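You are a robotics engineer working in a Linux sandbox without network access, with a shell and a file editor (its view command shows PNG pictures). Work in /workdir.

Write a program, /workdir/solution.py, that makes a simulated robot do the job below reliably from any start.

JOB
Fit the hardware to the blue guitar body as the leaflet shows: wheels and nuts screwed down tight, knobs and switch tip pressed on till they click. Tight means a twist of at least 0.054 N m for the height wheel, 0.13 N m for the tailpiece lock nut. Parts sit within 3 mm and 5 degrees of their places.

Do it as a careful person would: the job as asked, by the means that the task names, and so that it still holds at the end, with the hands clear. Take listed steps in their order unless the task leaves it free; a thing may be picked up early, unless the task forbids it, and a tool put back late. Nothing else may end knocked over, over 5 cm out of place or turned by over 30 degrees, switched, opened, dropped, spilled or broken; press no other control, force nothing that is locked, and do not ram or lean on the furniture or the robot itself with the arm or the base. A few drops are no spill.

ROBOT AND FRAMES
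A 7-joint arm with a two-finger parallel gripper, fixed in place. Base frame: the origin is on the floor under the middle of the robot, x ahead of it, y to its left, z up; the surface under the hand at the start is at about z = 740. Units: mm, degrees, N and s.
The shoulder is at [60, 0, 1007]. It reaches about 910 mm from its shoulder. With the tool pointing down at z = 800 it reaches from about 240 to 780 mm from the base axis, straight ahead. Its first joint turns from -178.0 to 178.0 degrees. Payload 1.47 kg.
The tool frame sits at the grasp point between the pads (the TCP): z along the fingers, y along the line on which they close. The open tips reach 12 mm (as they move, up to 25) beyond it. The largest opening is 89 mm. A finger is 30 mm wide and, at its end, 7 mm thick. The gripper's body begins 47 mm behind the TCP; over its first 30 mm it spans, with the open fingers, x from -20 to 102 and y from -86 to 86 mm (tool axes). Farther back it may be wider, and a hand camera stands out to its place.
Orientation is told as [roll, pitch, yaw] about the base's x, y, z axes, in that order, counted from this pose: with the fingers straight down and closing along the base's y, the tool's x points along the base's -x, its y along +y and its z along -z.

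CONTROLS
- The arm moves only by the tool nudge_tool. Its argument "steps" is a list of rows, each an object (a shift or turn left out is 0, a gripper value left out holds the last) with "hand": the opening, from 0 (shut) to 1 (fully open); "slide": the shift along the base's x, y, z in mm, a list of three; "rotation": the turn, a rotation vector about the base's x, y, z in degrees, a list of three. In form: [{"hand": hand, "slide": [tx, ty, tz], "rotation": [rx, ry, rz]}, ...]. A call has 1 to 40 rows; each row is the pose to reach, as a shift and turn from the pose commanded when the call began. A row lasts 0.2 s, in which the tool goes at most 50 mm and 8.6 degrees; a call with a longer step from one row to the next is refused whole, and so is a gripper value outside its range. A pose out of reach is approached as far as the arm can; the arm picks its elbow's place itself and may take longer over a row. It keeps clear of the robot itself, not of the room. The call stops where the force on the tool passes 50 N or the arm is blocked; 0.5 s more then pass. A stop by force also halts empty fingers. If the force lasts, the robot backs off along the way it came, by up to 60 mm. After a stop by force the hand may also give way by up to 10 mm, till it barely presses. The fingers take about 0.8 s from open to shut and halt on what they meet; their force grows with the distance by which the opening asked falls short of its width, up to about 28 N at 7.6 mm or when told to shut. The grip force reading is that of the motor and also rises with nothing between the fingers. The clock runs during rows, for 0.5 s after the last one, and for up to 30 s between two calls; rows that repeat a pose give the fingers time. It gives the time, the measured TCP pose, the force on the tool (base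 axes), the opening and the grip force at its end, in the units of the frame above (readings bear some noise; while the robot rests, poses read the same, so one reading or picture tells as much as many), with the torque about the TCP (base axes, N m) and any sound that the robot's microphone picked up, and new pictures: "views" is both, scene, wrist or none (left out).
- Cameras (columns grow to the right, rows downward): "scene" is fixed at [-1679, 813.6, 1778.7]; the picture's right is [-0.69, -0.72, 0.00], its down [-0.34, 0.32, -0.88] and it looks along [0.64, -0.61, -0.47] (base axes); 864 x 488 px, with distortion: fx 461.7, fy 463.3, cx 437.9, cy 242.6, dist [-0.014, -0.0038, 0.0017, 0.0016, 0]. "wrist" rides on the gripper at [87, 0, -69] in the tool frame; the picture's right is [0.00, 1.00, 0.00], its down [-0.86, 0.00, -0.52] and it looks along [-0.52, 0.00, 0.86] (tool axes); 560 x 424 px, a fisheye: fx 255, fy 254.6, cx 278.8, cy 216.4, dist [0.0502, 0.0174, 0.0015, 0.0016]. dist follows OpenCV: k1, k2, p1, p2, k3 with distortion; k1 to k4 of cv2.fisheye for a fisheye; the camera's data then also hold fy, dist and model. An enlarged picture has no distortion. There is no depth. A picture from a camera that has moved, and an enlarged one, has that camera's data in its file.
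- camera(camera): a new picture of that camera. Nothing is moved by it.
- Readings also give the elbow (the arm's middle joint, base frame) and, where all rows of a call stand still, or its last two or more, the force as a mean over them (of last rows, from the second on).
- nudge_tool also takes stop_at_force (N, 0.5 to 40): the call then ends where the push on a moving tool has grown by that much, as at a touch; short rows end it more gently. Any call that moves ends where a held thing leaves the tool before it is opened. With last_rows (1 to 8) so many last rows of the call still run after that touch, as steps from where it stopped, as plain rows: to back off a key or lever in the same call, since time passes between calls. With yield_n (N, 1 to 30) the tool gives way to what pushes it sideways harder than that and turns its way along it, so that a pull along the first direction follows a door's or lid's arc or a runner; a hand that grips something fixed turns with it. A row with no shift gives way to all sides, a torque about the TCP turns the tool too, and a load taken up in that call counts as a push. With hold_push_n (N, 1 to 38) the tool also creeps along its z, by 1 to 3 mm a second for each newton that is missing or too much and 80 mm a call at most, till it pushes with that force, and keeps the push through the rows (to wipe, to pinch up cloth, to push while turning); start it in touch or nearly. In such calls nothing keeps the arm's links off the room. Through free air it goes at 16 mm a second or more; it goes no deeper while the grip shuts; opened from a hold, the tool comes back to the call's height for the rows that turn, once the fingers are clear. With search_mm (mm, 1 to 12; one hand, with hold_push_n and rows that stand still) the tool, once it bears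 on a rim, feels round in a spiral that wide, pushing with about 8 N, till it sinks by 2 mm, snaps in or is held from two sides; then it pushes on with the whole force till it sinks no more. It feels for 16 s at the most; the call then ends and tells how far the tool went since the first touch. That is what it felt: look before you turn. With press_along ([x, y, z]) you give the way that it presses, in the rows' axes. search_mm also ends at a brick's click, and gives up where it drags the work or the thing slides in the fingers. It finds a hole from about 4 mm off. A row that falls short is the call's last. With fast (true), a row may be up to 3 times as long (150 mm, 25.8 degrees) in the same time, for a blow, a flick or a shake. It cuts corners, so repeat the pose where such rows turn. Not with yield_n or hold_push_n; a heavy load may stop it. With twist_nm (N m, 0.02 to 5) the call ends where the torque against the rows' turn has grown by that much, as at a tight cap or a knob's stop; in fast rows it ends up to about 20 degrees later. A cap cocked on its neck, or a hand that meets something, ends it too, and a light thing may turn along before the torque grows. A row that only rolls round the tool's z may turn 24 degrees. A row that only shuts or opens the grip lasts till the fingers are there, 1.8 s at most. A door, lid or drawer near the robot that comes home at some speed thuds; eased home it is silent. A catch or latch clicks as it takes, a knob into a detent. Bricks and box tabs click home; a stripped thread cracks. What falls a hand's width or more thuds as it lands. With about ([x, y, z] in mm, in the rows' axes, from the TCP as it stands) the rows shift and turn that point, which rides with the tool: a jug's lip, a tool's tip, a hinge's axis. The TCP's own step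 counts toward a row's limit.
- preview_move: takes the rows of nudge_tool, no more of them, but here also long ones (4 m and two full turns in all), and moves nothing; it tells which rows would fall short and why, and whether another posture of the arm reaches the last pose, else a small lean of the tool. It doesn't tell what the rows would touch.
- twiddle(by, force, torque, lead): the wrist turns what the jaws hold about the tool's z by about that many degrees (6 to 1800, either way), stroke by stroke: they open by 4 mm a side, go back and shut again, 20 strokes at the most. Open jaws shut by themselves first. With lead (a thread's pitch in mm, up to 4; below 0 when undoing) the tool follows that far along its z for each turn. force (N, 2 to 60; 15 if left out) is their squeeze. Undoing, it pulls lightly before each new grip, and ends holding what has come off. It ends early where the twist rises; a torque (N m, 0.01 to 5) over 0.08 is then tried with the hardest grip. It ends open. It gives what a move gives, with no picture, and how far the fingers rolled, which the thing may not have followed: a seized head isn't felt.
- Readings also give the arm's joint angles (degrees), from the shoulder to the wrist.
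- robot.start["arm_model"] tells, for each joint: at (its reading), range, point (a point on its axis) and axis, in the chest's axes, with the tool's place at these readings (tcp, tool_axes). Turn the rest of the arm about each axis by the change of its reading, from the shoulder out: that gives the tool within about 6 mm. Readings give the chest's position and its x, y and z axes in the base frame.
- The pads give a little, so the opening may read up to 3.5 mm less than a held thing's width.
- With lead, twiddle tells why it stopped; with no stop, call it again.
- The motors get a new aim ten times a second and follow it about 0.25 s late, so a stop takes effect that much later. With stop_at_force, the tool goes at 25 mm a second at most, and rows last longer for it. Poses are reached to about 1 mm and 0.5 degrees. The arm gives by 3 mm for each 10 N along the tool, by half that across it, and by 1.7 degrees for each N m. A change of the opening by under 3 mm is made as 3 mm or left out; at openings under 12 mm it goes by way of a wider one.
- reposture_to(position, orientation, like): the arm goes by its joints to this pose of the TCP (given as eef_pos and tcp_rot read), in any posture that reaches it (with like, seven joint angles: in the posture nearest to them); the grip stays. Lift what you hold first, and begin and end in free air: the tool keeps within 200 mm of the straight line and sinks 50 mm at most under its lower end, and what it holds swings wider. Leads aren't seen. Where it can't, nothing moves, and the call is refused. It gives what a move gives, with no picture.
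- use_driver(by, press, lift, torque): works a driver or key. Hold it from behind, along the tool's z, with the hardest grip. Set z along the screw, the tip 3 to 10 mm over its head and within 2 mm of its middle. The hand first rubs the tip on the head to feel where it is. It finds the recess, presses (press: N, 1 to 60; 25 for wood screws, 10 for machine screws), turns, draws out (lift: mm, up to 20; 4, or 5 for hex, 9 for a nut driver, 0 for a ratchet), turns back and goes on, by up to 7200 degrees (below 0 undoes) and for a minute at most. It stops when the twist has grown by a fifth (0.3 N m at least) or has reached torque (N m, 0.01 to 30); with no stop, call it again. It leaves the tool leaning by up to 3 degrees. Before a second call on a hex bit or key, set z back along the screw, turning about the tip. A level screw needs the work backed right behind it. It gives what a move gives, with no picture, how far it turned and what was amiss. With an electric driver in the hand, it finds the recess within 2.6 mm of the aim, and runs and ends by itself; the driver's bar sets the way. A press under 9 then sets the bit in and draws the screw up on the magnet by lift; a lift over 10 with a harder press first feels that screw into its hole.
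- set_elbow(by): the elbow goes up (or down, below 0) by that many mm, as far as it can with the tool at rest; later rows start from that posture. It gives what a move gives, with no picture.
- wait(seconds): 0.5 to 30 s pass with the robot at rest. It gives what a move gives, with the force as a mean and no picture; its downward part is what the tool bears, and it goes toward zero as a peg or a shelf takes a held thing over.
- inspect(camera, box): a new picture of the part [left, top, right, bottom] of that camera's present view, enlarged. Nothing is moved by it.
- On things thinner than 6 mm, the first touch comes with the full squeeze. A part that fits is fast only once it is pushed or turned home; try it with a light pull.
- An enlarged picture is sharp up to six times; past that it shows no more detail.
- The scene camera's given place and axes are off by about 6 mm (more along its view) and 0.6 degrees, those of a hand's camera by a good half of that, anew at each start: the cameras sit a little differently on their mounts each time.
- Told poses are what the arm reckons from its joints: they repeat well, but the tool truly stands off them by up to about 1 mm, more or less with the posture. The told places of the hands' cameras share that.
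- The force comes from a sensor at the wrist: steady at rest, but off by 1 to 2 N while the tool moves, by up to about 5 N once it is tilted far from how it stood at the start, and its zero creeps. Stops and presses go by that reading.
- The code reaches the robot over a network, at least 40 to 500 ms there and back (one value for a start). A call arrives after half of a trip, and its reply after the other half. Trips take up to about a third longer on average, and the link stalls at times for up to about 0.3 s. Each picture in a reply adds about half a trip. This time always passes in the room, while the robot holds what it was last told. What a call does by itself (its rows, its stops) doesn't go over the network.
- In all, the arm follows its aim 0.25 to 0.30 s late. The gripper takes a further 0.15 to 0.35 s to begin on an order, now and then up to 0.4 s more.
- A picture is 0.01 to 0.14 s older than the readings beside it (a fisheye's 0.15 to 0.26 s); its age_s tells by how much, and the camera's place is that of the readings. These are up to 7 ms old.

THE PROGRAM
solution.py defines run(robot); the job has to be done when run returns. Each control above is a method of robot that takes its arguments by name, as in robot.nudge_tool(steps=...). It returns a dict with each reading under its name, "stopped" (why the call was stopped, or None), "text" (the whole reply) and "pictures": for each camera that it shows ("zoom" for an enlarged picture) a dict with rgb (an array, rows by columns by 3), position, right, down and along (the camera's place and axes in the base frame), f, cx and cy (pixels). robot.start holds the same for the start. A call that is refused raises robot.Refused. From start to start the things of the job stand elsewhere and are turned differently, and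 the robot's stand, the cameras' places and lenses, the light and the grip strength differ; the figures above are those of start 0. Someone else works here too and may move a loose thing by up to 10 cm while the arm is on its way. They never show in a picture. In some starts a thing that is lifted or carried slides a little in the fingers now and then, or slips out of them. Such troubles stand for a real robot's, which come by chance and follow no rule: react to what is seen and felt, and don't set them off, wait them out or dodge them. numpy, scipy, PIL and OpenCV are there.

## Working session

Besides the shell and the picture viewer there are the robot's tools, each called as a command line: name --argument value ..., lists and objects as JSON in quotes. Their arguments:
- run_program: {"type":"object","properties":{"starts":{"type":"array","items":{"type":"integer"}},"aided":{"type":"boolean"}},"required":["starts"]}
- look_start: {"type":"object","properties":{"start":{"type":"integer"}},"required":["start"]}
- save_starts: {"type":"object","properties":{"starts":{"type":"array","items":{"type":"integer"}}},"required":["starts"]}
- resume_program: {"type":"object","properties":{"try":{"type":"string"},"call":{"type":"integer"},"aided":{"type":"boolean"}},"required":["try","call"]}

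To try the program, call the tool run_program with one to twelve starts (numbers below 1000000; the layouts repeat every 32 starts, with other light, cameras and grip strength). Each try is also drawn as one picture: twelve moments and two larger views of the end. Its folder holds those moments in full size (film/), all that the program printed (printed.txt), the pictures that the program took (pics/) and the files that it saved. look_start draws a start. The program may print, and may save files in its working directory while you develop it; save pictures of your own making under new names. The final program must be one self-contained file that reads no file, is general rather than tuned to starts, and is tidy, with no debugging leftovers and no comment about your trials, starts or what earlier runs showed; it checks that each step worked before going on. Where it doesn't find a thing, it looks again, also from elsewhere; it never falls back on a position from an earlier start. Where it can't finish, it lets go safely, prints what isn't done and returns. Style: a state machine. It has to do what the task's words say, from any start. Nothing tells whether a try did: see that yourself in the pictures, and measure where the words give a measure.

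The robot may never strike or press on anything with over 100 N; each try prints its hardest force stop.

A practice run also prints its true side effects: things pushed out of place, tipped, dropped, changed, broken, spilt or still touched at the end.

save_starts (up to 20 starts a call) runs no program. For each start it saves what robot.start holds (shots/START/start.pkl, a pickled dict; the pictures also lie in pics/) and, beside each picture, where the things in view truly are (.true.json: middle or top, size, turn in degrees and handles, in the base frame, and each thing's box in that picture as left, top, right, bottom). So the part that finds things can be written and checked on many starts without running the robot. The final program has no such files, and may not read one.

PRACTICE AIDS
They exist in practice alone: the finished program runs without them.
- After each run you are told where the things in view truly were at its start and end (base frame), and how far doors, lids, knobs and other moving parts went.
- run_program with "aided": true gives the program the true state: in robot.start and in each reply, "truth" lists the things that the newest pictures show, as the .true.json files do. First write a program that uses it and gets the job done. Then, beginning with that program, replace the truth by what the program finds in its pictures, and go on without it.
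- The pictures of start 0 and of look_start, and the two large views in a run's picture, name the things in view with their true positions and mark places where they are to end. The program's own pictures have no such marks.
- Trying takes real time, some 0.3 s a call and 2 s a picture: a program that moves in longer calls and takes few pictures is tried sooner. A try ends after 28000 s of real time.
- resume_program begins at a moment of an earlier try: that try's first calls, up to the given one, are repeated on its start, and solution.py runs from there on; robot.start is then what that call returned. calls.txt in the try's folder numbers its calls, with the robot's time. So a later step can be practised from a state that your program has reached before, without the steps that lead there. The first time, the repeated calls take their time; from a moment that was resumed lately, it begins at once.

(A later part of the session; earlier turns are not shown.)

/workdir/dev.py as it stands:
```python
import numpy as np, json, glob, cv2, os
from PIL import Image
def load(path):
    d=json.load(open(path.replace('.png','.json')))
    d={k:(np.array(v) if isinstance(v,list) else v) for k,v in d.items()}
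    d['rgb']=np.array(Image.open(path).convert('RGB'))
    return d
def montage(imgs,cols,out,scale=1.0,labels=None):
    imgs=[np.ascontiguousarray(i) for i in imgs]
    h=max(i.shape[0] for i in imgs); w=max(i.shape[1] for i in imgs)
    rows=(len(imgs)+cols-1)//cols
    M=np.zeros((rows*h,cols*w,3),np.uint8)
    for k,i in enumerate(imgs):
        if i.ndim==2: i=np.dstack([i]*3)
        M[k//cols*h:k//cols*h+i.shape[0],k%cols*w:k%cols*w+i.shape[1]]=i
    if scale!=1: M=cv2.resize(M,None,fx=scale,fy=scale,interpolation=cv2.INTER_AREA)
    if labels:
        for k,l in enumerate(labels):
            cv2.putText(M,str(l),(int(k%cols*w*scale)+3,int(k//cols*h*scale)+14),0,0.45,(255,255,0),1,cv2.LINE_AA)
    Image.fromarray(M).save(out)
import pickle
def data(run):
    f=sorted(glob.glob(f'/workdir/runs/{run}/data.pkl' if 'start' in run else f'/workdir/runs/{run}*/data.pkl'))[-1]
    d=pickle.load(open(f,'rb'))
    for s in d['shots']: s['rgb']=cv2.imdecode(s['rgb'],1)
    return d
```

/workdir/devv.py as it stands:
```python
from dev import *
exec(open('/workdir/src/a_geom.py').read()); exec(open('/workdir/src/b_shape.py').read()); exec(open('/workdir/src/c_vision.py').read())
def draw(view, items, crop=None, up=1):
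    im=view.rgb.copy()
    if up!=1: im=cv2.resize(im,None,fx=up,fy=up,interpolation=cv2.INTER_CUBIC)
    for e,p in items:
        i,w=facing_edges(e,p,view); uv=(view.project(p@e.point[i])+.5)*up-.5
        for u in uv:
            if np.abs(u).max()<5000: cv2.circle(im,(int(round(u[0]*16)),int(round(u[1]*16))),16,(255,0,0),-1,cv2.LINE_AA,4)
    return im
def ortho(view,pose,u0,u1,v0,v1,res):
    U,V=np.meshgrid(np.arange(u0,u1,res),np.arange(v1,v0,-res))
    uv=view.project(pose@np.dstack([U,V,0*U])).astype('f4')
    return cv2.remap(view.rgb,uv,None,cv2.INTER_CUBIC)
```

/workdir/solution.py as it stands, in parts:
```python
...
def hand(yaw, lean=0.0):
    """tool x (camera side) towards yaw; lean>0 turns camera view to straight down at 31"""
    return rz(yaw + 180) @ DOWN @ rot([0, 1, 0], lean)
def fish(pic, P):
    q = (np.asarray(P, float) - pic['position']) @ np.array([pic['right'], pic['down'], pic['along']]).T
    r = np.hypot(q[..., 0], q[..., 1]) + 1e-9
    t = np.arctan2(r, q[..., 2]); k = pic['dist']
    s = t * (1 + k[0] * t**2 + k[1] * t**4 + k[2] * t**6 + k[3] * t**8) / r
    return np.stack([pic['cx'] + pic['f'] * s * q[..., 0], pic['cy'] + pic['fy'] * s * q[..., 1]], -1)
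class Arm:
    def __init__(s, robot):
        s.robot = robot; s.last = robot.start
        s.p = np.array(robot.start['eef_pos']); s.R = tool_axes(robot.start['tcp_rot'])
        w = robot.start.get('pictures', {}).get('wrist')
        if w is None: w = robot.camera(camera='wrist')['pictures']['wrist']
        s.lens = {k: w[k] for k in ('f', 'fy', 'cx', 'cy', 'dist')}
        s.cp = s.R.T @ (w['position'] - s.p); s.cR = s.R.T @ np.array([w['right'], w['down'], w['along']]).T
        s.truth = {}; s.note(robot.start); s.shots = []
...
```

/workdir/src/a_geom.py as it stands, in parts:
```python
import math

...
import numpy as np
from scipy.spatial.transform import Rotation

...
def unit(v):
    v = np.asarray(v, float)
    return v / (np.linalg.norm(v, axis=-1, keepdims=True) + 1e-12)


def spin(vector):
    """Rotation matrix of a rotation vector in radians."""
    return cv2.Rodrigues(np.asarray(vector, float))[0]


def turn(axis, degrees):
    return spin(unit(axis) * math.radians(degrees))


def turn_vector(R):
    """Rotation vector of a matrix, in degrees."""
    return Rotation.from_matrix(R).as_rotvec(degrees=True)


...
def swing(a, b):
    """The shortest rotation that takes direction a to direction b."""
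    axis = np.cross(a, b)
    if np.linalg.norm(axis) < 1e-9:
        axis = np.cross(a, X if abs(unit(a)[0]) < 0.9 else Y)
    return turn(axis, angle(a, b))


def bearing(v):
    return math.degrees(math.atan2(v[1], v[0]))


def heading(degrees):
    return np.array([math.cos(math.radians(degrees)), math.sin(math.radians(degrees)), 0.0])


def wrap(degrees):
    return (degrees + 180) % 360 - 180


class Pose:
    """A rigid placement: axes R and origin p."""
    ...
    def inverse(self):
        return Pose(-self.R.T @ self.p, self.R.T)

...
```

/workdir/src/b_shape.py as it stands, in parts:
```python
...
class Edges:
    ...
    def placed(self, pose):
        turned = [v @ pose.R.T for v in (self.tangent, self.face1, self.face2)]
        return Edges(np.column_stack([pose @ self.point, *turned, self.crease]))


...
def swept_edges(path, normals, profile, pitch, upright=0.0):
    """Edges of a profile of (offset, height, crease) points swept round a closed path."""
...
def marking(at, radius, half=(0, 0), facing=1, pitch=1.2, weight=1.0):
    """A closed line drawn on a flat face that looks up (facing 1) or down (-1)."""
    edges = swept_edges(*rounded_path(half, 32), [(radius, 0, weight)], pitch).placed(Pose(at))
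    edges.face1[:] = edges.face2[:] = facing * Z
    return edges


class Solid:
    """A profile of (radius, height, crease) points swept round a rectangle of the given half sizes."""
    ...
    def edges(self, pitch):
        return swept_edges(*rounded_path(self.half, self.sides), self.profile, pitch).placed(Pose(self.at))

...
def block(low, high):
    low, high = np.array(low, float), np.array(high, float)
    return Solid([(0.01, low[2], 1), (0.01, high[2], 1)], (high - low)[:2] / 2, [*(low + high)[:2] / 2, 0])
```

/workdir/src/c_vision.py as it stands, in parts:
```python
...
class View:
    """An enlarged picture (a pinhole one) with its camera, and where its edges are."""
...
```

View /tmp/a.png

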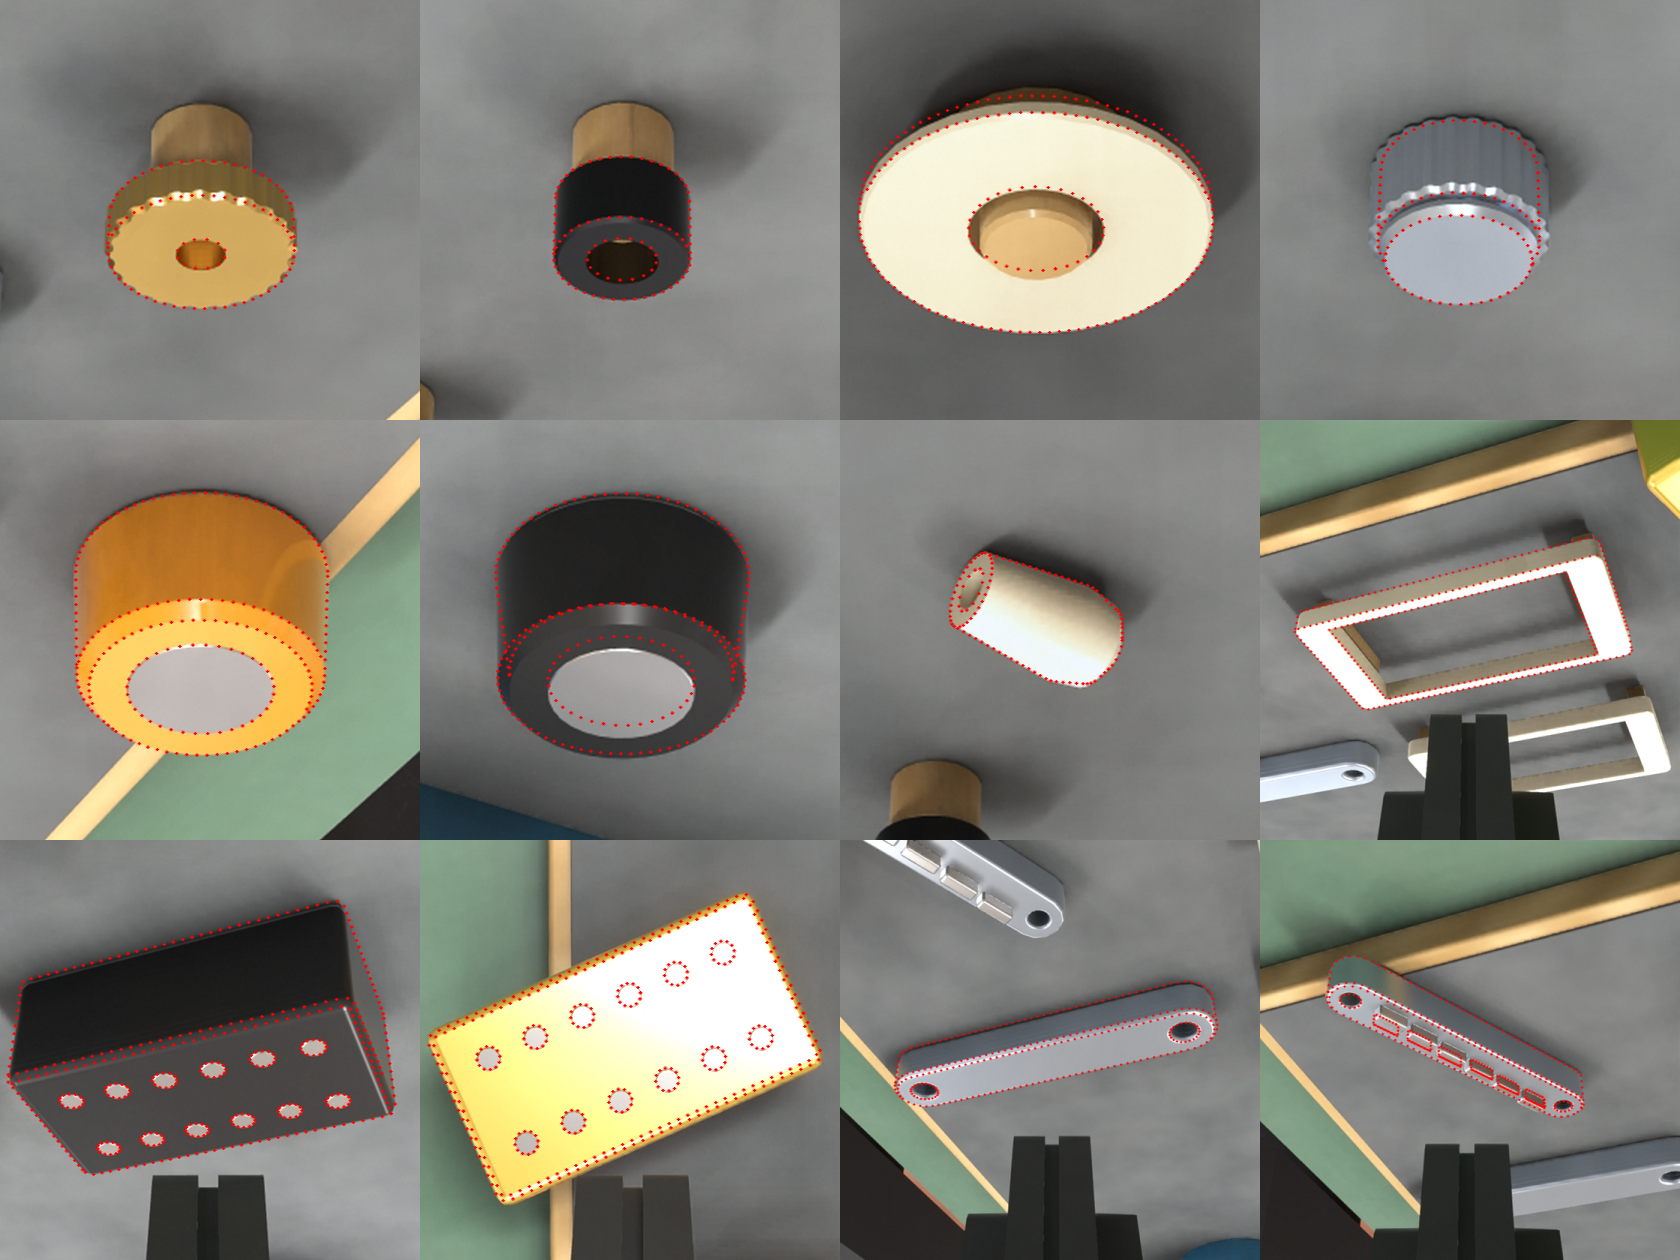

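```bash
cd /workdir
cat > src/d_parts.py <<'E'
# ---------------------------------------------------------------- the things of the job (mm)

BODY_OUTLINE = [
    (210, -6), (208, 50), (202, 78), (192, 102), (177, 123), (158, 138), (138, 148), (117, 154), (90, 154), (66, 150),
    (49, 144), (28, 133), (-13, 112), (-30, 105), (-48, 103), (-61, 106), (-102, 122), (-124, 126), (-145, 127),
    (-165, 126), (-188, 118), (-196, 110), (-204, 98), (-206, 90), (-204, 78), (-192, 66), (-171, 56), (-162, 49),
    (-155, 40), (-150, 28), (-143, 27), (-143, -27), (-148, -28), (-145, -48), (-146, -56), (-150, -62), (-165, -76),
    (-170, -86), (-169, -96), (-164, -106), (-156, -114), (-146, -118), (-132, -120), (-112, -121), (-83, -117),
    (-37, -105), (-25, -104), (-17, -106), (0, -112), (26, -131), (44, -142), (70, -152), (96, -156), (119, -156),
    (144, -151), (162, -142), (177, -128), (192, -106), (202, -79), (208, -50)]
BODY_HEIGHT = 44.0
BOARD_HALF, BOARD_HEIGHT, BOARD_RIM = (450.0, 175.0), 13.0, 4.0
CAVITY_HALF = (19.85, 35.85)

# Places on the body: from the middle of its top, towards the tail and away from the knobs.
NECK_CAVITY, BRIDGE_CAVITY, SWITCH = (-91, 0), (11, 0), (-111, 84)
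POSTS, STUDS = [(55, 37), (55, -37)], [(99, 41), (99, -41)]
INNER_POTS, OUTER_POTS = [(71, -88), (123, -76)], [(101, -128), (153, -112)]

POST = [Solid([(2, 0, 0), (2, 18, 0.3), (1, 19, 1)])]
STUD = [Solid([(3, 0, 0), (3, 25, 0.3), (2, 26, 1)])]
POT = [Solid([(3, 2, 0), (3, 10.1, 1), (2.17, 11, 1)])]
LEVER = [Solid([(6, 0, 0), (6, 5, 0.5), (5, 6, 1)]), Solid([(3.6, 6, 0), (3.6, 11.5, 1)]),
         Solid([(1.75, 11.5, 0), (1.75, 21.4, 0.3), (1.16, 22, 1)])]
FITTINGS = ([(at, POST) for at in POSTS] + [(at, STUD) for at in STUDS]
            + [(at, POT) for at in INNER_POTS + OUTER_POTS] + [(SWITCH, LEVER)])


def joined(list_of_edges):
    return sum(list_of_edges[1:], list_of_edges[0])


class Kind:
    """A kind of part: its solids about its foot's middle, the lines drawn on it, and its colour."""

    def __init__(self, name, solids, marks, colour, pitch, grip_heights):
        self.name, self.solids, self.colour, self.grip_heights = name, solids, colour, grip_heights
        self.edges = joined([s.edges(pitch) for s in solids] + marks)
        self.hull = np.vstack([s.hull() for s in solids])
        self.half, self.height = self.hull[:, :2].max(0), self.hull[:, 2].max()
        self.middle = Z * self.height / 2
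        self.radius = np.linalg.norm(self.hull - self.middle, axis=1).max()
        self.round = not solids[0].half.any()

    def distance(self, points):
        return np.min([s.distance(points) for s in self.solids], 0)


def knob(name, colour):
    return Kind(name, [Solid([(12.5, 0, 1), (11.9, 12.5, 0.4), (10.6, 14, 0.4)])],
                [marking((0, 0, 14.2), 7), marking((0, 0, 0), 3.3, facing=-1, pitch=0.8)], colour, 1.3, (1, 12.5))


def humbucker(name, colour):
    poles = [marking((x, y, 26.5), 2.3, weight=0.5) for x in (-9, 9) for y in range(-25, 26, 10)]
    return Kind(name, [Solid([(2, 0, 1), (2, 25, 0.5), (1.2, 26, 0)], (17, 33))], poles, colour, 2.0, (0, 25))


def holes(spacing, radius, height):
    return [marking((0, y, z), radius, facing=1 if z else -1) for y in (-spacing, spacing) for z in (0, height)]


SPACER = Kind("spacer", [Solid([(6.5, 0, 1), (6.5, 7.6, 1)])],
              [marking((0, 0, 7.6), 3.3, pitch=0.8), marking((0, 0, 0), 3.3, facing=-1, pitch=0.8)], "black", 0.9, (0, 7.6))
WHEEL = Kind("height wheel", [Solid([(8.85, 2.5, 1), (8.85, 6.8, 1)]), Solid([(4.5, 0, 1), (4.5, 2.5, 0)])],
             [marking((0, 0, 6.8), 2.3, pitch=0.6)], "gold", 1.0, (2.5, 6.8))
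TAILPIECE = Kind("tailpiece", [Solid([(9, 0, 1), (9, 10, 0.6), (8.1, 11, 0.3)], (0, 41))], holes(41, 4.1, 11), "steel", 2.0, (0, 10))
BRIDGE = Kind("bridge", [Solid([(6.3, 0, 1), (6.3, 9.3, 0.6), (5.7, 9.9, 0.2)], (0, 37))]
              + [Solid([(0.1, 9.9, 0), (0.1, 13.3, 0.5)], (1.4, 3.9), (0, 10.4 * (i - 2.5), 0), 4) for i in range(6)],
              holes(37, 2.7, 9.9), "steel", 1.8, (0, 9.3))
NUT = Kind("lock nut", [Solid([(8.35, 0, 1), (8.35, 9, 0.5), (7.7, 9.1, 0), (7.6, 10.3, 0), (7, 11, 1)])],
           [marking((0, 0, 0), 3.2, facing=-1, pitch=0.8)], "steel", 1.0, (0, 9))
BLACK_HUMBUCKER, GOLD_HUMBUCKER = humbucker("black humbucker", "black"), humbucker("gold humbucker", "gold")
PICKUP_RING = Kind("pickup ring", [Solid([(2, 0, 1), (2, 6.7, 1)], (21, 43.5))],
                   [marking((0, 0, 6.7), 0.01, (19.5, 35.4), pitch=2.0)], "cream", 2.0, (0, 6.7))
AMBER_KNOB, BLACK_KNOB = knob("amber knob", "gold"), knob("black knob", "black")
SWITCH_RING = Kind("switch ring", [Solid([(17, 0, 0.3), (17, 1.6, 1)])], [marking((0, 0, 1.6), 6.5)], "cream", 1.5, (0, 1.6))
SWITCH_TIP = Kind("switch tip", [Solid([(3.85, 0, 1), (5, 11.2, 0), (4, 14.8, 0), (1.8, 16, 0)])],
                  [marking((0, 0, 0), 2.1, facing=-1, pitch=0.7)], "cream", 0.7, (2, 14))

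# The work board's stands: place, the parts that wait on them, and the stand itself.
STAND_HEIGHT = 8.0
PEG = [Solid([(5, 0, 0), (5, 8, 1)]), Solid([(2, 8, 0), (2, 12, 1)])]
RAILS = [block((-19, y - 3, 0), (19, y + 3, 8)) for y in (-41, 41)]
STANDS = [((275, -125), WHEEL, PEG), ((330, -125), WHEEL, PEG), ((275, -68), SPACER, PEG), ((330, -68), SPACER, PEG),
          ((400, -100), SWITCH_RING, [Solid([(11, 0, 0), (11, 8, 1)]), Solid([(5.5, 8, 0), (5.5, 12, 1)])]),
          ((400, -25), None, [Solid([(6, 0, 0), (6, 8, 1)]), Solid([(1.5, 8, 0), (1.5, 12, 1)])]),
          ((-325, 0), PICKUP_RING, RAILS), ((-405, 0), PICKUP_RING, RAILS)]


def body_edges():
    """Edges of the bare body: its outline, and its exact features."""
    path = np.column_stack([BODY_OUTLINE, np.zeros(len(BODY_OUTLINE))])
    outline = swept_edges(path, 0 * path, [(0, -BODY_HEIGHT, 0), (0, -1.5, 1)], 5.0)
    cavities = [marking((*at, -0.15), 0.5, np.subtract(CAVITY_HALF, 0.5), pitch=2.0) for at in (NECK_CAVITY, BRIDGE_CAVITY)]
    fittings = [s.edges(1.0).placed(Pose((*at, 0))) for at, solids in FITTINGS for s in solids]
    return outline, joined(cavities), joined(fittings)


OUTLINE_EDGES, CAVITY_EDGES, FITTING_EDGES = body_edges()


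E
cat > src/e_arm.py <<'E'
# ---------------------------------------------------------------- the arm and its hand

FINGERS_DOWN = np.diag([-1.0, 1.0, -1.0])
FULL_OPENING = 88.9
PAD_SETBACK = 1.5


def tip_reach(opening):
    """How far the finger tips stand beyond the TCP; they swing on links."""
    return math.sqrt(55.0 ** 2 - (opening / 2 - 9) ** 2) - 29.9


def hand_axes(yaw, lean=(0, 0, 0)):
    """Tool axes with the camera's side towards a bearing, then leaned by a rotation vector in degrees."""
    return spin(np.radians(lean)) @ turn(Z, yaw + 180) @ FINGERS_DOWN


def yaw_and_lean(R):
    lean = swing(-Z, R[:, 2])
    return bearing(lean.T @ R[:, 0]), turn_vector(lean)


def hand_boxes(opening):
    """The hand as boxes (low corner, high corner) in tool axes: each finger from its tip up, then the rest."""
    tip, y = tip_reach(opening), opening / 2
    finger = [((-15, y, tip - 40), (15, y + 2, tip - PAD_SETBACK)), ((-16, y + 2, tip - 42), (16, y + 7, tip)),
              ((-9, y + 7, tip - 36), (9, y + 14, tip - 10)), ((-18, y + 1, tip - 54), (18, y + 24, tip - 36)),
              ((-18, min(y + 1, 12), -77), (18, y + 41, tip - 50))]
    mirrored = [((low[0], -high[1], low[2]), (high[0], -low[1], high[2])) for low, high in finger]
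    rest = [((-20, -48, -77), (102, 48, -47)), ((-40, -58, -150), (106, 58, -77)), ((-46, -46, -290), (46, 46, -150))]
    return np.array(finger + mirrored + rest, float)


def box_points(low, high, spacing):
    """Points on the faces of a box."""
    ticks = [np.linspace(a, b, int((b - a) / spacing) + 2) for a, b in zip(low, high)]
    grid = np.stack(np.meshgrid(*ticks), -1).reshape(-1, 3)
    return grid[(np.isclose(grid, low) | np.isclose(grid, high)).any(1)]


@functools.lru_cache(maxsize=None)
def hand_points(opening):
    """Points on the finger ends, and points on the rest of the hand."""
    boxes = hand_boxes(opening)
    ends = [0, 1, 2, 5, 6, 7]
    return (np.vstack([box_points(*boxes[i], 3.5) for i in ends]),
            np.vstack([box_points(*box, 14) for i, box in enumerate(boxes) if i not in ends]))


class Trouble(Exception):
    """A step did not work as planned."""


class Arm:
    """Moves the tool, and knows which poses the joints allow."""

    def __init__(self, robot):
        self.robot = robot
        model = robot.start["arm_model"]
        chest = Pose(robot.start["chest position"], np.array(robot.start["chest axes"]).T)
        self.zero, self.limits = np.array(model["at"]), np.array(model["range"])
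        self.points, self.axes = chest @ np.array(model["point"]), unit(np.array(model["axis"]) @ chest.R.T)
        self.shoulder = self.points[1]
        self.note(robot.start)
        self.home = self.tool

    def note(self, reply):
        self.tool = Pose(reply["eef_pos"], Rotation.from_euler("xyz", reply["tcp_rot"], degrees=True).as_matrix() @ FINGERS_DOWN)
        self.joints = np.array(reply["joint angles"])
        self.opening, self.squeeze = reply["gripper_width"], reply["finger_force"]
        self.force, self.torque = np.array(reply["contact_force"]), np.array(reply["wrist_torque"])
        self.stopped, self.text = reply["stopped"], reply["text"]
        return reply

    def chain(self, joints):
        """The tool's pose, and the joints' points and axes, at given readings."""
        link, points, axes = Pose(), [], []
        for point, axis, change in zip(self.points, self.axes, np.radians(joints - self.zero)):
            points.append(link @ point)
            axes.append(link.R @ axis)
            R = spin(axis * change)
            link = link @ Pose(point - R @ point, R)
        return link @ self.home, np.array(points), np.array(axes)

    def azimuth(self, point):
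        return bearing(point - self.shoulder)

    def roll_of(self, pose):
        """About the last joint's reading for a pose."""
        return wrap(self.azimuth(pose.p - 247 * pose.axis) - yaw_and_lean(pose.R)[0])

    def posture(self, pose, margin=6.0):
        """Joint readings for a pose with the elbow up and room to spare, or None."""
        if np.linalg.norm(pose.p - 247 * pose.axis - self.shoulder) > 725:
            return None
        q = np.array([self.azimuth(pose.p - 247 * pose.axis), 0, 0, 105, 0, 75, self.roll_of(pose)], float)
        freedom = np.array([1, 1, 0.02, 1, 1, 1, 1])
        for _ in range(25):
            tool, points, axes = self.chain(q)
            error = np.r_[pose.p - tool.p, 200 * cv2.Rodrigues(pose.R @ tool.R.T)[0].ravel()]
            if np.linalg.norm(error) < 1:
                spare = np.minimum(q - self.limits[:, 0], self.limits[:, 1] - q).min()
                bent = np.linalg.norm(points[5] - self.shoulder) < 641
                return q if spare > margin and bent else None
            J = np.vstack([np.cross(axes, tool.p - points).T, 200 * axes.T])
            step = np.degrees(freedom * (J.T @ np.linalg.solve(J * freedom @ J.T + 50 * np.eye(6), error)))
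            q += step * min(1, 25 / np.abs(step).max())
        return None

    def between(self, start, end, share):
        """A pose on the straight way between two, turning the way that the last joint allows."""
        (yaw0, lean0), (yaw1, lean1) = yaw_and_lean(start.R), yaw_and_lean(end.R)
        sweep = wrap(self.azimuth(end.p - 247 * end.axis) - self.azimuth(start.p - 247 * start.axis))
        twist = sweep - (self.roll_of(end) - self.roll_of(start))
        if abs(wrap(yaw1 - yaw0)) < 15:
            twist = wrap(yaw1 - yaw0)
        return Pose(start.p + share * (end.p - start.p), hand_axes(yaw0 + share * twist, lean0 + share * (lean1 - lean0)))

    def way(self, poses, stride=40.0):
        """Poses a row apart that lead from the tool through the given ones."""
        rows = [self.tool]
        for end in poses:
            start = rows[-1]
            fine = [self.between(start, end, share) for share in np.linspace(0, 1, 5)]
            turned = sum(np.linalg.norm(turn_vector(b.R @ a.R.T)) for a, b in zip(fine, fine[1:]))
            count = math.ceil(max(np.linalg.norm(end.p - start.p) / stride, turned / 7.5, 1))
            rows += [self.between(start, end, (i + 1) / count) for i in range(count)]
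        return rows[1:]

    def rows(self, poses, opening=None):
        rows = [{"slide": (pose.p - self.tool.p).tolist(), "rotation": turn_vector(pose.R @ self.tool.R.T).tolist()} for pose in poses]
        if opening is not None:
            rows[0]["hand"] = float(np.clip(opening / FULL_OPENING, 0, 1))
        return rows

    def send(self, rows, **options):
        return self.note(self.robot.nudge_tool(steps=rows, **options))

    def move(self, *poses, opening=None, stride=40.0):
        """Goes through poses in free air."""
        left = self.way(poses, stride)
        while left:
            count = 1
            while count < min(len(left), 39) and np.linalg.norm(turn_vector(left[count].R @ self.tool.R.T)) < 170:
                count += 1
            self.send(self.rows(left[:count] + [left[count - 1]], opening))
            if self.stopped or np.linalg.norm(self.tool.p - left[count - 1].p) > 12:
                raise Trouble(f"the arm did not get where it was sent ({self.stopped})")
            left, opening = left[count:], None

    def settle(self, pose, within=0.2):
        """Goes to a pose nearby and takes out what is left of the error."""
        self.move(pose)
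        for _ in range(3):
            end = Z * 25
            if np.linalg.norm(self.tool @ end - pose @ end) < within and np.linalg.norm(turn_vector(pose.R @ self.tool.R.T)) < 0.3:
                break
            self.move(pose)

    def grip(self, opening):
        row = {"hand": float(np.clip(opening / FULL_OPENING, 0, 1))}
        self.send([row, row, row])

    def feel(self, shift, force, stride=1.0):
        """Moves by a shift till something pushes back; tells whether it did."""
        count = min(40, math.ceil(np.linalg.norm(shift) / stride))
        self.send([{"slide": (np.asarray(shift) * (i + 1) / count).tolist()} for i in range(count)], stop_at_force=force)
        return bool(self.stopped)


E
sed -i 's/^import math$/import functools\nimport math/' src/a_geom.py
cat > src/f_world.py <<'E'
# ---------------------------------------------------------------- what stands where

MAP_LOW, MAP_SIZE = np.array([-700.0, -400.0]), (1400, 1000)
LEAFLET_HALF, LEAFLET_RISE, LEAFLET_RUN, LEAFLET_DEPTH = 210.0, 265.0, 150.0, 195.0


class Part:
    def __init__(self, kind, pose, fitted=False):
        self.kind, self.pose, self.fitted = kind, pose, fitted

    @property
    def centre(self):
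        return self.pose @ self.kind.middle


class Relief:
    """The height of everything, on a millimetre grid that lies along the work board."""

    def __init__(self, board, heights):
        self.board, self.heights, self.grown = board, heights, {}

    def cells(self, points):
        return self.board.local(points)[..., :2] - MAP_LOW

    def at(self, points, margin=0):
        if margin not in self.grown:
            disc = cv2.getStructuringElement(cv2.MORPH_ELLIPSE if margin < 5 else cv2.MORPH_RECT, (2 * margin + 1,) * 2)
            self.grown[margin] = cv2.dilate(self.heights, disc)
        cell = np.clip(np.rint(self.cells(points)).astype(int), 0, np.subtract(MAP_SIZE, 1))
        return self.grown[margin][cell[..., 1], cell[..., 0]]

    def clearance(self, points, margin=0):
        return (points[..., 2] - self.at(points, margin)).min(-1)

    def fill(self, outline, height):
        cv2.fillPoly(self.heights, [np.rint(self.cells(outline) * 16).astype(np.int32)], float(height), shift=4)

    def add(self, solid, pose):
        """Raises the relief to a solid's upper side."""
        hull = pose @ solid.hull()
        planes = ConvexHull(np.column_stack([self.cells(hull), hull[:, 2]])).equations
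        low = np.clip(np.floor(self.cells(hull).min(0)).astype(int), 0, MAP_SIZE)
        high = np.clip(np.ceil(self.cells(hull).max(0)).astype(int) + 1, 0, MAP_SIZE)
        patch = self.heights[low[1]:high[1], low[0]:high[0]]
        if patch.size:
            inside = np.zeros(patch.shape, np.uint8)
            cv2.fillConvexPoly(inside, cv2.convexHull(np.rint((self.cells(hull) - low) * 16).astype(np.int32)), 1, shift=4)
            roofs = np.unique(planes[planes[:, 2] > 0.15].round(4), axis=0)
            cells = np.dstack(np.meshgrid(np.arange(low[0], high[0]), np.arange(low[1], high[1])))
            top = (-(cells @ roofs[:, :2].T + roofs[:, 3]) / roofs[:, 2]).min(-1)
            np.maximum(patch, np.where(inside > 0, top, 0), out=patch, casting="unsafe")

    def hides(self, points, eye):
        """Which points have something between them and an eye."""
        rays = unit(eye - points)
        way = points[:, None] + rays[:, None] * np.r_[2:20:1.5, 20:100:4][:, None]
        return (way[..., 2] < self.at(way) - 1.0).any(1)


def level(outline, z=0.0):
    return np.column_stack([outline, np.full(len(outline), z)])


def rectangle(half, at=(0, 0), z=0.0):
    return level(np.array([(1, 1), (-1, 1), (-1, -1), (1, -1)]) * half + at, z)


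class World:
    """The body, the work board (top face), the leaflet (front edge) and the parts as last seen."""

    def __init__(self, body):
        self.body = body
        self.board = body @ Pose((1, 0, -BODY_HEIGHT))
        self.leaflet = None
        self.parts = []

    @property
    def bench(self):
        return self.board.p[2] - BOARD_HEIGHT

    def relief(self, without=(), bare=False):
        """Everything but the given parts; if bare, only the broad surfaces."""
        relief = Relief(self.board, np.full(MAP_SIZE[::-1], self.bench, np.float32))
        relief.fill(self.board @ rectangle(np.subtract(BOARD_HALF, 0.5)), self.board.p[2])
        relief.fill(self.body @ level(BODY_OUTLINE), self.body.p[2])
        if self.leaflet is not None:
            for rise in np.arange(0, LEAFLET_RISE + 1, 5.0):
                front = max(rise - 5, 0) * LEAFLET_RUN / LEAFLET_RISE
                half = (LEAFLET_HALF + 3, (LEAFLET_DEPTH - front) / 2)
                relief.fill(self.leaflet @ rectangle(half, (0, front + half[1])), self.bench + rise)
        if bare:
            return relief
        for at, solids in FITTINGS:
            for solid in solids:
                relief.add(solid, self.body @ Pose((*at, 0)))
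        for at, _, solids in STANDS:
            for solid in solids:
                relief.add(solid, self.board @ Pose((*at, 0)))
        for part in self.parts:
            if part not in without:
                for solid in part.kind.solids:
                    relief.add(solid, part.pose)
        return relief


def hand_clearance(relief, tool, opening, margin=1):
    """How far the finger ends stay above things, and the rest of the hand (with more room round it)."""
    ends, rest = hand_points(round(opening))
    return min(relief.clearance(tool @ ends, margin), relief.clearance(tool @ rest, 8) - 4)


E
sed -i 's/^from scipy.spatial.transform import Rotation/from scipy.spatial import ConvexHull\nfrom scipy.spatial.transform import Rotation/' src/a_geom.py
cat > src/g_eyes.py <<'E'
# ---------------------------------------------------------------- looking


class Eyes:
    """The hand's camera: where to put it, and its pictures."""

    def __init__(self, robot, arm):
        self.robot, self.arm = robot, arm
        picture = robot.start["pictures"]["wrist"]
        self.lens = {key: picture[key] for key in ("f", "fy", "cx", "cy", "dist")}
        self.size = np.array(picture["rgb"].shape[1::-1])
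        self.told = arm.tool.inverse() @ Pose(picture["position"], np.array([picture[k] for k in ("right", "down", "along")]).T)
        self.mount = Pose()
        self.grip_offset = np.zeros(3)

    def fisheye(self, local):
        """Pixels in the plain picture of points in the camera's axes."""
        off = np.hypot(local[..., 0], local[..., 1])[..., None] + 1e-9
        theta = np.arctan2(off, local[..., 2:])
        bent = theta * (1 + sum(k * theta ** (2 * i + 2) for i, k in enumerate(self.lens["dist"])))
        return local[..., :2] / off * bent * [self.lens["f"], self.lens["fy"]] + [self.lens["cx"], self.lens["cy"]]

    def in_sight(self, tool, points, opening):
        """The share of points that the camera sees past the hand."""
        local = tool.local(points)
        pixels = self.fisheye(self.told.local(local))
        inside = (pixels > 12).all(1) & (pixels < self.size - 12).all(1) & (np.linalg.norm(pixels - self.size / 2, axis=1) < 230)
        boxes = hand_boxes(opening)[:10]
        rays = (local - self.told.p)[:, None]
        rays = np.where(np.abs(rays) < 1e-9, 1e-9, rays)
        a, b = (boxes[:, 0] - self.told.p) / rays, (boxes[:, 1] - self.told.p) / rays
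        blocked = (np.minimum(a, b).max(-1) < np.maximum(a, b).min(-1)).any(1)
        return (inside & ~blocked & (pixels[:, 1] < 385)).mean()

    def stance(self, relief, eye, points, opening=FULL_OPENING):
        """A tool pose with the camera at eye and the points in sight, or None."""
        outward = np.cross(heading(self.arm.azimuth(eye)), Z)
        now = self.arm.roll_of(self.arm.tool)
        choices = []
        for lean in (0, 15, 30, 45):
            for roll in [now, *range(-150, 151, 15)]:
                R = hand_axes(self.arm.azimuth(eye) - roll, outward * lean)
                tool = Pose(eye - R @ self.told.p, R)
                seen = self.in_sight(tool, points, opening)
                choices.append((abs(roll - now) + 0.3 * abs(roll) + 5 * lean + 1500 * (1 - seen), seen, tool))
        for _, seen, tool in sorted(choices, key=lambda choice: choice[0]):
            near = np.linalg.norm((tool.p - self.arm.shoulder)[:2]) < 195
            if seen > 0.6 and not near and hand_clearance(relief, tool, opening, 8) > 12 and self.arm.posture(tool, 12) is not None:
                return tool
        return None

    def shoot(self, points):
        """An enlarged picture round some points, from where the hand is."""
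        pixels = self.fisheye((self.arm.tool @ self.told @ self.mount).local(points))
        middle, half = (pixels.max(0) + pixels.min(0)) / 2, max(np.ptp(pixels, axis=0).max() / 2, 40)
        low = np.clip(middle - half, 0, self.size - 40)
        box = np.r_[low, np.clip(middle + half, low + 40, self.size)]
        view = View(self.robot.inspect(camera="wrist", box=[int(b) for b in box])["pictures"]["zoom"], self.mount)
        view.tool, view.opening = self.arm.tool, self.arm.opening
        return view


def ball(centre, radius):
    return centre + radius * np.vstack([np.eye(3), -np.eye(3), [np.zeros(3)]])


def travel(arm, relief, goal, opening=None, load=None, room=14.0):
    """Goes up, across and down to a pose, no higher than the way needs. load: points of a held thing, in tool axes."""
    widths = {round(arm.opening), round(arm.opening if opening is None else opening)}

    def lack(pose):
        clear = min(hand_clearance(relief, pose, width, 8) for width in widths)
        if load is not None:
            clear = min(clear, relief.clearance(pose @ load, 8))
        return max(room - clear, 0)

    count = int(np.linalg.norm(goal.p - arm.tool.p) / 12 + abs(arm.roll_of(goal) - arm.roll_of(arm.tool)) / 8) + 2
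    way = [arm.between(arm.tool, goal, i / count) for i in range(count + 1)]
    for pose in way[1:-1]:
        out = (pose.p - arm.shoulder) * [1, 1, 0]
        pose.p += unit(out) * max(215 - np.linalg.norm(out), 0)
    lifts = np.array([lack(pose) for pose in way])
    heights = np.array([pose.p[2] for pose in way]) + lifts
    heights = np.minimum(np.maximum.accumulate(heights), np.maximum.accumulate(heights[::-1])[::-1])
    heights = np.maximum.reduce([heights, np.r_[heights[0], heights[:-1]], np.r_[heights[1:], heights[-1]]])
    way = [Pose([*pose.p[:2], z], pose.R) for pose, z in zip(way, heights)]
    if opening is not None and lifts[0] > 0:
        arm.move(way[0])
    arm.move(*way[:-1:3], way[-1], goal, opening=opening)


E
cat > mk.sh <<'E'
#!/bin/bash
# usage: mk.sh [dev program]  -> solution.py
cd /workdir
if [ -n "$1" ]; then cat src/[a-y]_*.py devrun.py "$1" > solution.py; else cat src/*.py > solution.py; fi
python3 -c "import ast;ast.parse(open('solution.py').read())"
E
chmod +x mk.sh
cat > devrun.py <<'E'
import pickle
np.set_printoptions(precision=2,suppress=True,linewidth=200)
SHOTS=[]; TRUTH={}; TAG=['']
class Spy:
    """dev wrapper: records pictures and truth"""
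    def __init__(s,robot): s.r=robot; s.start=robot.start; s.Refused=robot.Refused; s.n=0; s.last=robot.start; s.see(robot.start)
    def see(s,r):
        for t in r.get('truth') or []: TRUTH[(t['name'],tuple(t['centre']))]=t
        if 'eef_pos' in r: s.last=r
        for k,p in (r.get('pictures') or {}).items():
            if k!='scene': SHOTS.append(dict(p,rgb=cv2.imencode('.png',p['rgb'])[1],tag=TAG[0],cam=k,call=s.n,eef=s.last['eef_pos'],rpy=s.last['tcp_rot'],width=s.last['gripper_width']))
        return r
    def __getattr__(s,name):
        def call(**kw):
            s.n+=1; return s.see(getattr(s.r,name)(**kw))
        return call
def save(**kw): pickle.dump(dict(shots=SHOTS,truth=list(TRUTH.values()),**kw),open('data.pkl','wb'))
KINDS={'amber speed knob':AMBER_KNOB,'black speed knob':BLACK_KNOB,'black humbucker':BLACK_HUMBUCKER,'gold humbucker':GOLD_HUMBUCKER,'saddle bridge':BRIDGE,'tailpiece':TAILPIECE,'tailpiece lock nut':NUT,'switch tip':SWITCH_TIP,'height wheel':WHEEL,'tailpiece spacer':SPACER,'pickup ring':PICKUP_RING,'switch ring':SWITCH_RING}
E
python3 - <<'E'
import sys; sys.path.insert(0,'/workdir')
from dev import *
L={}
for i in range(16):
    d=data(f'00[67]_start{i}'); b=[t for t in d['truth'] if t['name']=='board'][0]
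    st=pickle.load(open(f'/workdir/shots/{i}/start.pkl','rb'))
    L[i]=dict(board=[*map(float,b['centre']),b['yaw']],eef=st['eef_pos'],things=[(t['name'],t['centre'],t['yaw'],t.get('tilt')) for t in d['truth'] if 'yaw' in t and t['name'] not in('board','body work board','guitar body','care kit work board')])
json.dump(L,open('/workdir/layouts.json','w'))
E
cat > p_collect.py <<'E'
def run(robot):
    robot=Spy(robot); arm=Arm(robot); eyes=Eyes(robot,arm)
    n,L=min(LAYOUTS.items(),key=lambda kv:np.linalg.norm(np.subtract(kv[1]['eef'],arm.tool.p)))
    bx,by,yaw=L['board']; board=Pose([bx,by,753],turn(Z,yaw)); w=World(board@Pose([-1,0,44]))
    lf=[t for t in L['things'] if 'leaflet' in t[0]]
    w.leaflet=Pose([*lf[0][1][:2],740],turn(Z,lf[0][2]))@Pose([0,-96.5,0]) if lf else board@Pose([90,200,-13])
    rel=w.relief(); log=[]
    def look(eye,pts,tag):
        t=eyes.stance(rel,eye,pts)
        if t is None: print('no stance',tag); return
        try: travel(arm,rel,t,opening=FULL_OPENING)
        except Trouble as e: print(tag,e,arm.joints,arm.posture(t)); return
        log.append((tag,arm.joints,arm.posture(t))); TAG[0]=tag; return eyes.shoot(pts)
    grid=lambda u0,u1,v0,v1,z=0: board@level(np.dstack(np.meshgrid(np.linspace(u0,u1,5),np.linspace(v0,v1,5))).reshape(-1,2),z)
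    look(board@[0,30,400],grid(-230,250,-170,280,30),'body')
    TAG[0]='leaflet'; eyes.shoot(w.leaflet@np.array([[-30,0,0],[200,0,0],[200,50,90],[-30,50,90.]]))
    for k,(e,pts) in enumerate((([0,0,200],grid(-130,170,-140,100,50)),)):
        for roll in (-100,20,140):
            t=Pose(board@[20,0,190],hand_axes(arm.azimuth(board.p)-roll)); travel(arm,rel,t); TAG[0]='cal'
            eyes.shoot(grid(-130,30,-50,100,50)); eyes.shoot(grid(-10,170,-140,50,50))
    t=Pose(board@[40,60,110],hand_axes(yaw+180+20)); travel(arm,rel,t); TAG[0]='fingers'
    for o in (FULL_OPENING,20):
        arm.grip(o); eyes.shoot(arm.tool@np.array([[x,y*(o/2+18),z] for x in(-16,16) for y in(-1,1) for z in(-15,30)]))
    if n in('4','6'):
        TAG[0]='scene'; sc=robot.start['pictures']['scene']
        for y in (0,90):
            q=arm.tool.p+[0,0,110]-sc['position']; travel(arm,rel,Pose(arm.tool.p,hand_axes(bearing(q)+y)),opening=FULL_OPENING)
            u=np.array([q@sc['right'],q@sc['down']])/(q@sc['along'])*sc['f']+[sc['cx'],sc['cy']]
            robot.inspect(camera='scene',box=[int(u[0]-45),int(u[1]-45),int(u[0]+45),int(u[1]+45)])
    for (u,v),(u0,u1,v0,v1) in (((170,-140),(40,300,-235,-30)),((370,-110),(260,510,-235,10)),((370,100),(260,510,-20,230)),((170,140),(40,300,-30,240)),
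                   ((-360,100),(-540,-190,-30,240)),((-330,-110),(-540,-110,-235,30))):
        look(board@[u,v,290],grid(u0,u1,v0,v1),'survey')
    things=[t for t in L['things'] if t[0] in KINDS]
    seen=set()
    for i,(name,c,y,tilt) in sorted(enumerate(things),key=lambda t:arm.azimuth(np.array(t[1][1])),reverse=True):
        k=KINDS[name]; c=np.array(c,float)
        if k in(WHEEL,SPACER,PICKUP_RING,SWITCH_RING):
            if k in seen: continue
            seen.add(k)
        pts=ball(c,k.radius+12); ring=c+np.array([heading(a)*k.half[0] for a in range(0,360,45)])-[0,0,4]
        base=yaw_and_lean(arm.tool.R)[0]
        for j,a in enumerate((0,120,240)):
            for off,up in ((75,185),(50,195),(25,200),(0,215)):
                eye=c+heading(base+a)*off+[0,0,up]
                if rel.hides(ring,eye).mean()<.4 and eyes.stance(rel,eye,pts) is not None: break
            look(eye,pts,f'part{i}')
    print('swivel max',np.abs([l[1][2] for l in log]).max(), 'j7 diff',np.abs([l[1][6]-l[2][6] for l in log]).max())
    save(things=things,layout=n,log=log)
E
(echo -n "LAYOUTS="; python3 -c "import json;print(json.load(open('/workdir/layouts.json')))") > /tmp/lay.py; cat /tmp/lay.py p_collect.py > /tmp/p.py; ./mk.sh /tmp/p.py; time python3 solution.py
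```

```text
real	0m0.465s
user	0m0.597s
sys	0m0.029s
```

run_program --starts '[6]' --aided true

```text
start 6: the program ran to its end; ended at 245 s after 124 calls; force stops 0; side effects: none; picture: runs/012_start6/film.png
truly, at the start (base frame, mm): gold humbucker middle [220.0, 630.0, 766.0], turned -45.0 degrees; pickup ring middle [139.0, 549.0, 764.0], turned -45.0 degrees; black humbucker middle [350.0, 544.0, 766.0], turned 133.0 degrees; pickup ring middle [195.0, 492.0, 764.0], turned -45.0 degrees; saddle bridge middle [141.0, 646.0, 754.0], turned -8.0 degrees; tailpiece middle [37.0, 486.0, 758.0], turned -2.0 degrees; tailpiece spacer middle [571.0, 20.0, 765.0], turned -45.0 degrees; tailpiece spacer middle [610.0, -19.0, 765.0], turned -45.0 degrees; switch ring middle [637.0, -91.0, 762.0], turned -45.0 degrees; height wheel middle [531.0, -21.0, 764.0], turned -45.0 degrees; tailpiece lock nut middle [438.0, -39.0, 745.0], turned -94.0 degrees; height wheel middle [570.0, -59.0, 764.0], turned -45.0 degrees; tailpiece lock nut middle [357.0, 41.0, 745.0], turned -66.0 degrees; amber speed knob middle [692.0, 126.0, 760.0], turned -78.0 degrees; amber speed knob middle [657.0, 12.0, 760.0], turned 68.0 degrees; black speed knob middle [682.0, 178.0, 760.0], turned -41.0 degrees
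truly, at the end (base frame, mm): gold humbucker middle [220.0, 630.0, 766.0], turned -45.0 degrees; black humbucker middle [350.0, 544.0, 766.0], turned 133.0 degrees; tailpiece middle [37.0, 486.0, 758.0], turned -2.0 degrees; tailpiece spacer middle [571.0, 20.0, 765.0], turned -45.0 degrees; tailpiece spacer middle [610.0, -19.0, 765.0], turned -45.0 degrees; switch ring middle [637.0, -91.0, 762.0], turned -45.0 degrees; height wheel middle [531.0, -21.0, 764.0], turned -45.0 degrees; tailpiece lock nut middle [438.0, -39.0, 745.0], turned -94.0 degrees; height wheel middle [570.0, -59.0, 764.0], turned -45.0 degrees; tailpiece lock nut middle [357.0, 41.0, 745.0], turned -66.0 degrees; amber speed knob middle [692.0, 126.0, 760.0], turned -78.0 degrees; amber speed knob middle [657.0, 12.0, 760.0], turned 68.0 degrees; black speed knob middle [682.0, 178.0, 760.0], turned -41.0 degrees; black speed knob middle [718.0, 240.0, 747.0], turned -61.0 degrees; switch tip middle [787.0, -35.0, 745.0], turned -109.0 degrees; guitar body middle [425.0, 261.0, 788.0], turned -45.0 degrees
swivel max 132.3 j7 diff 31.853127436668665
```

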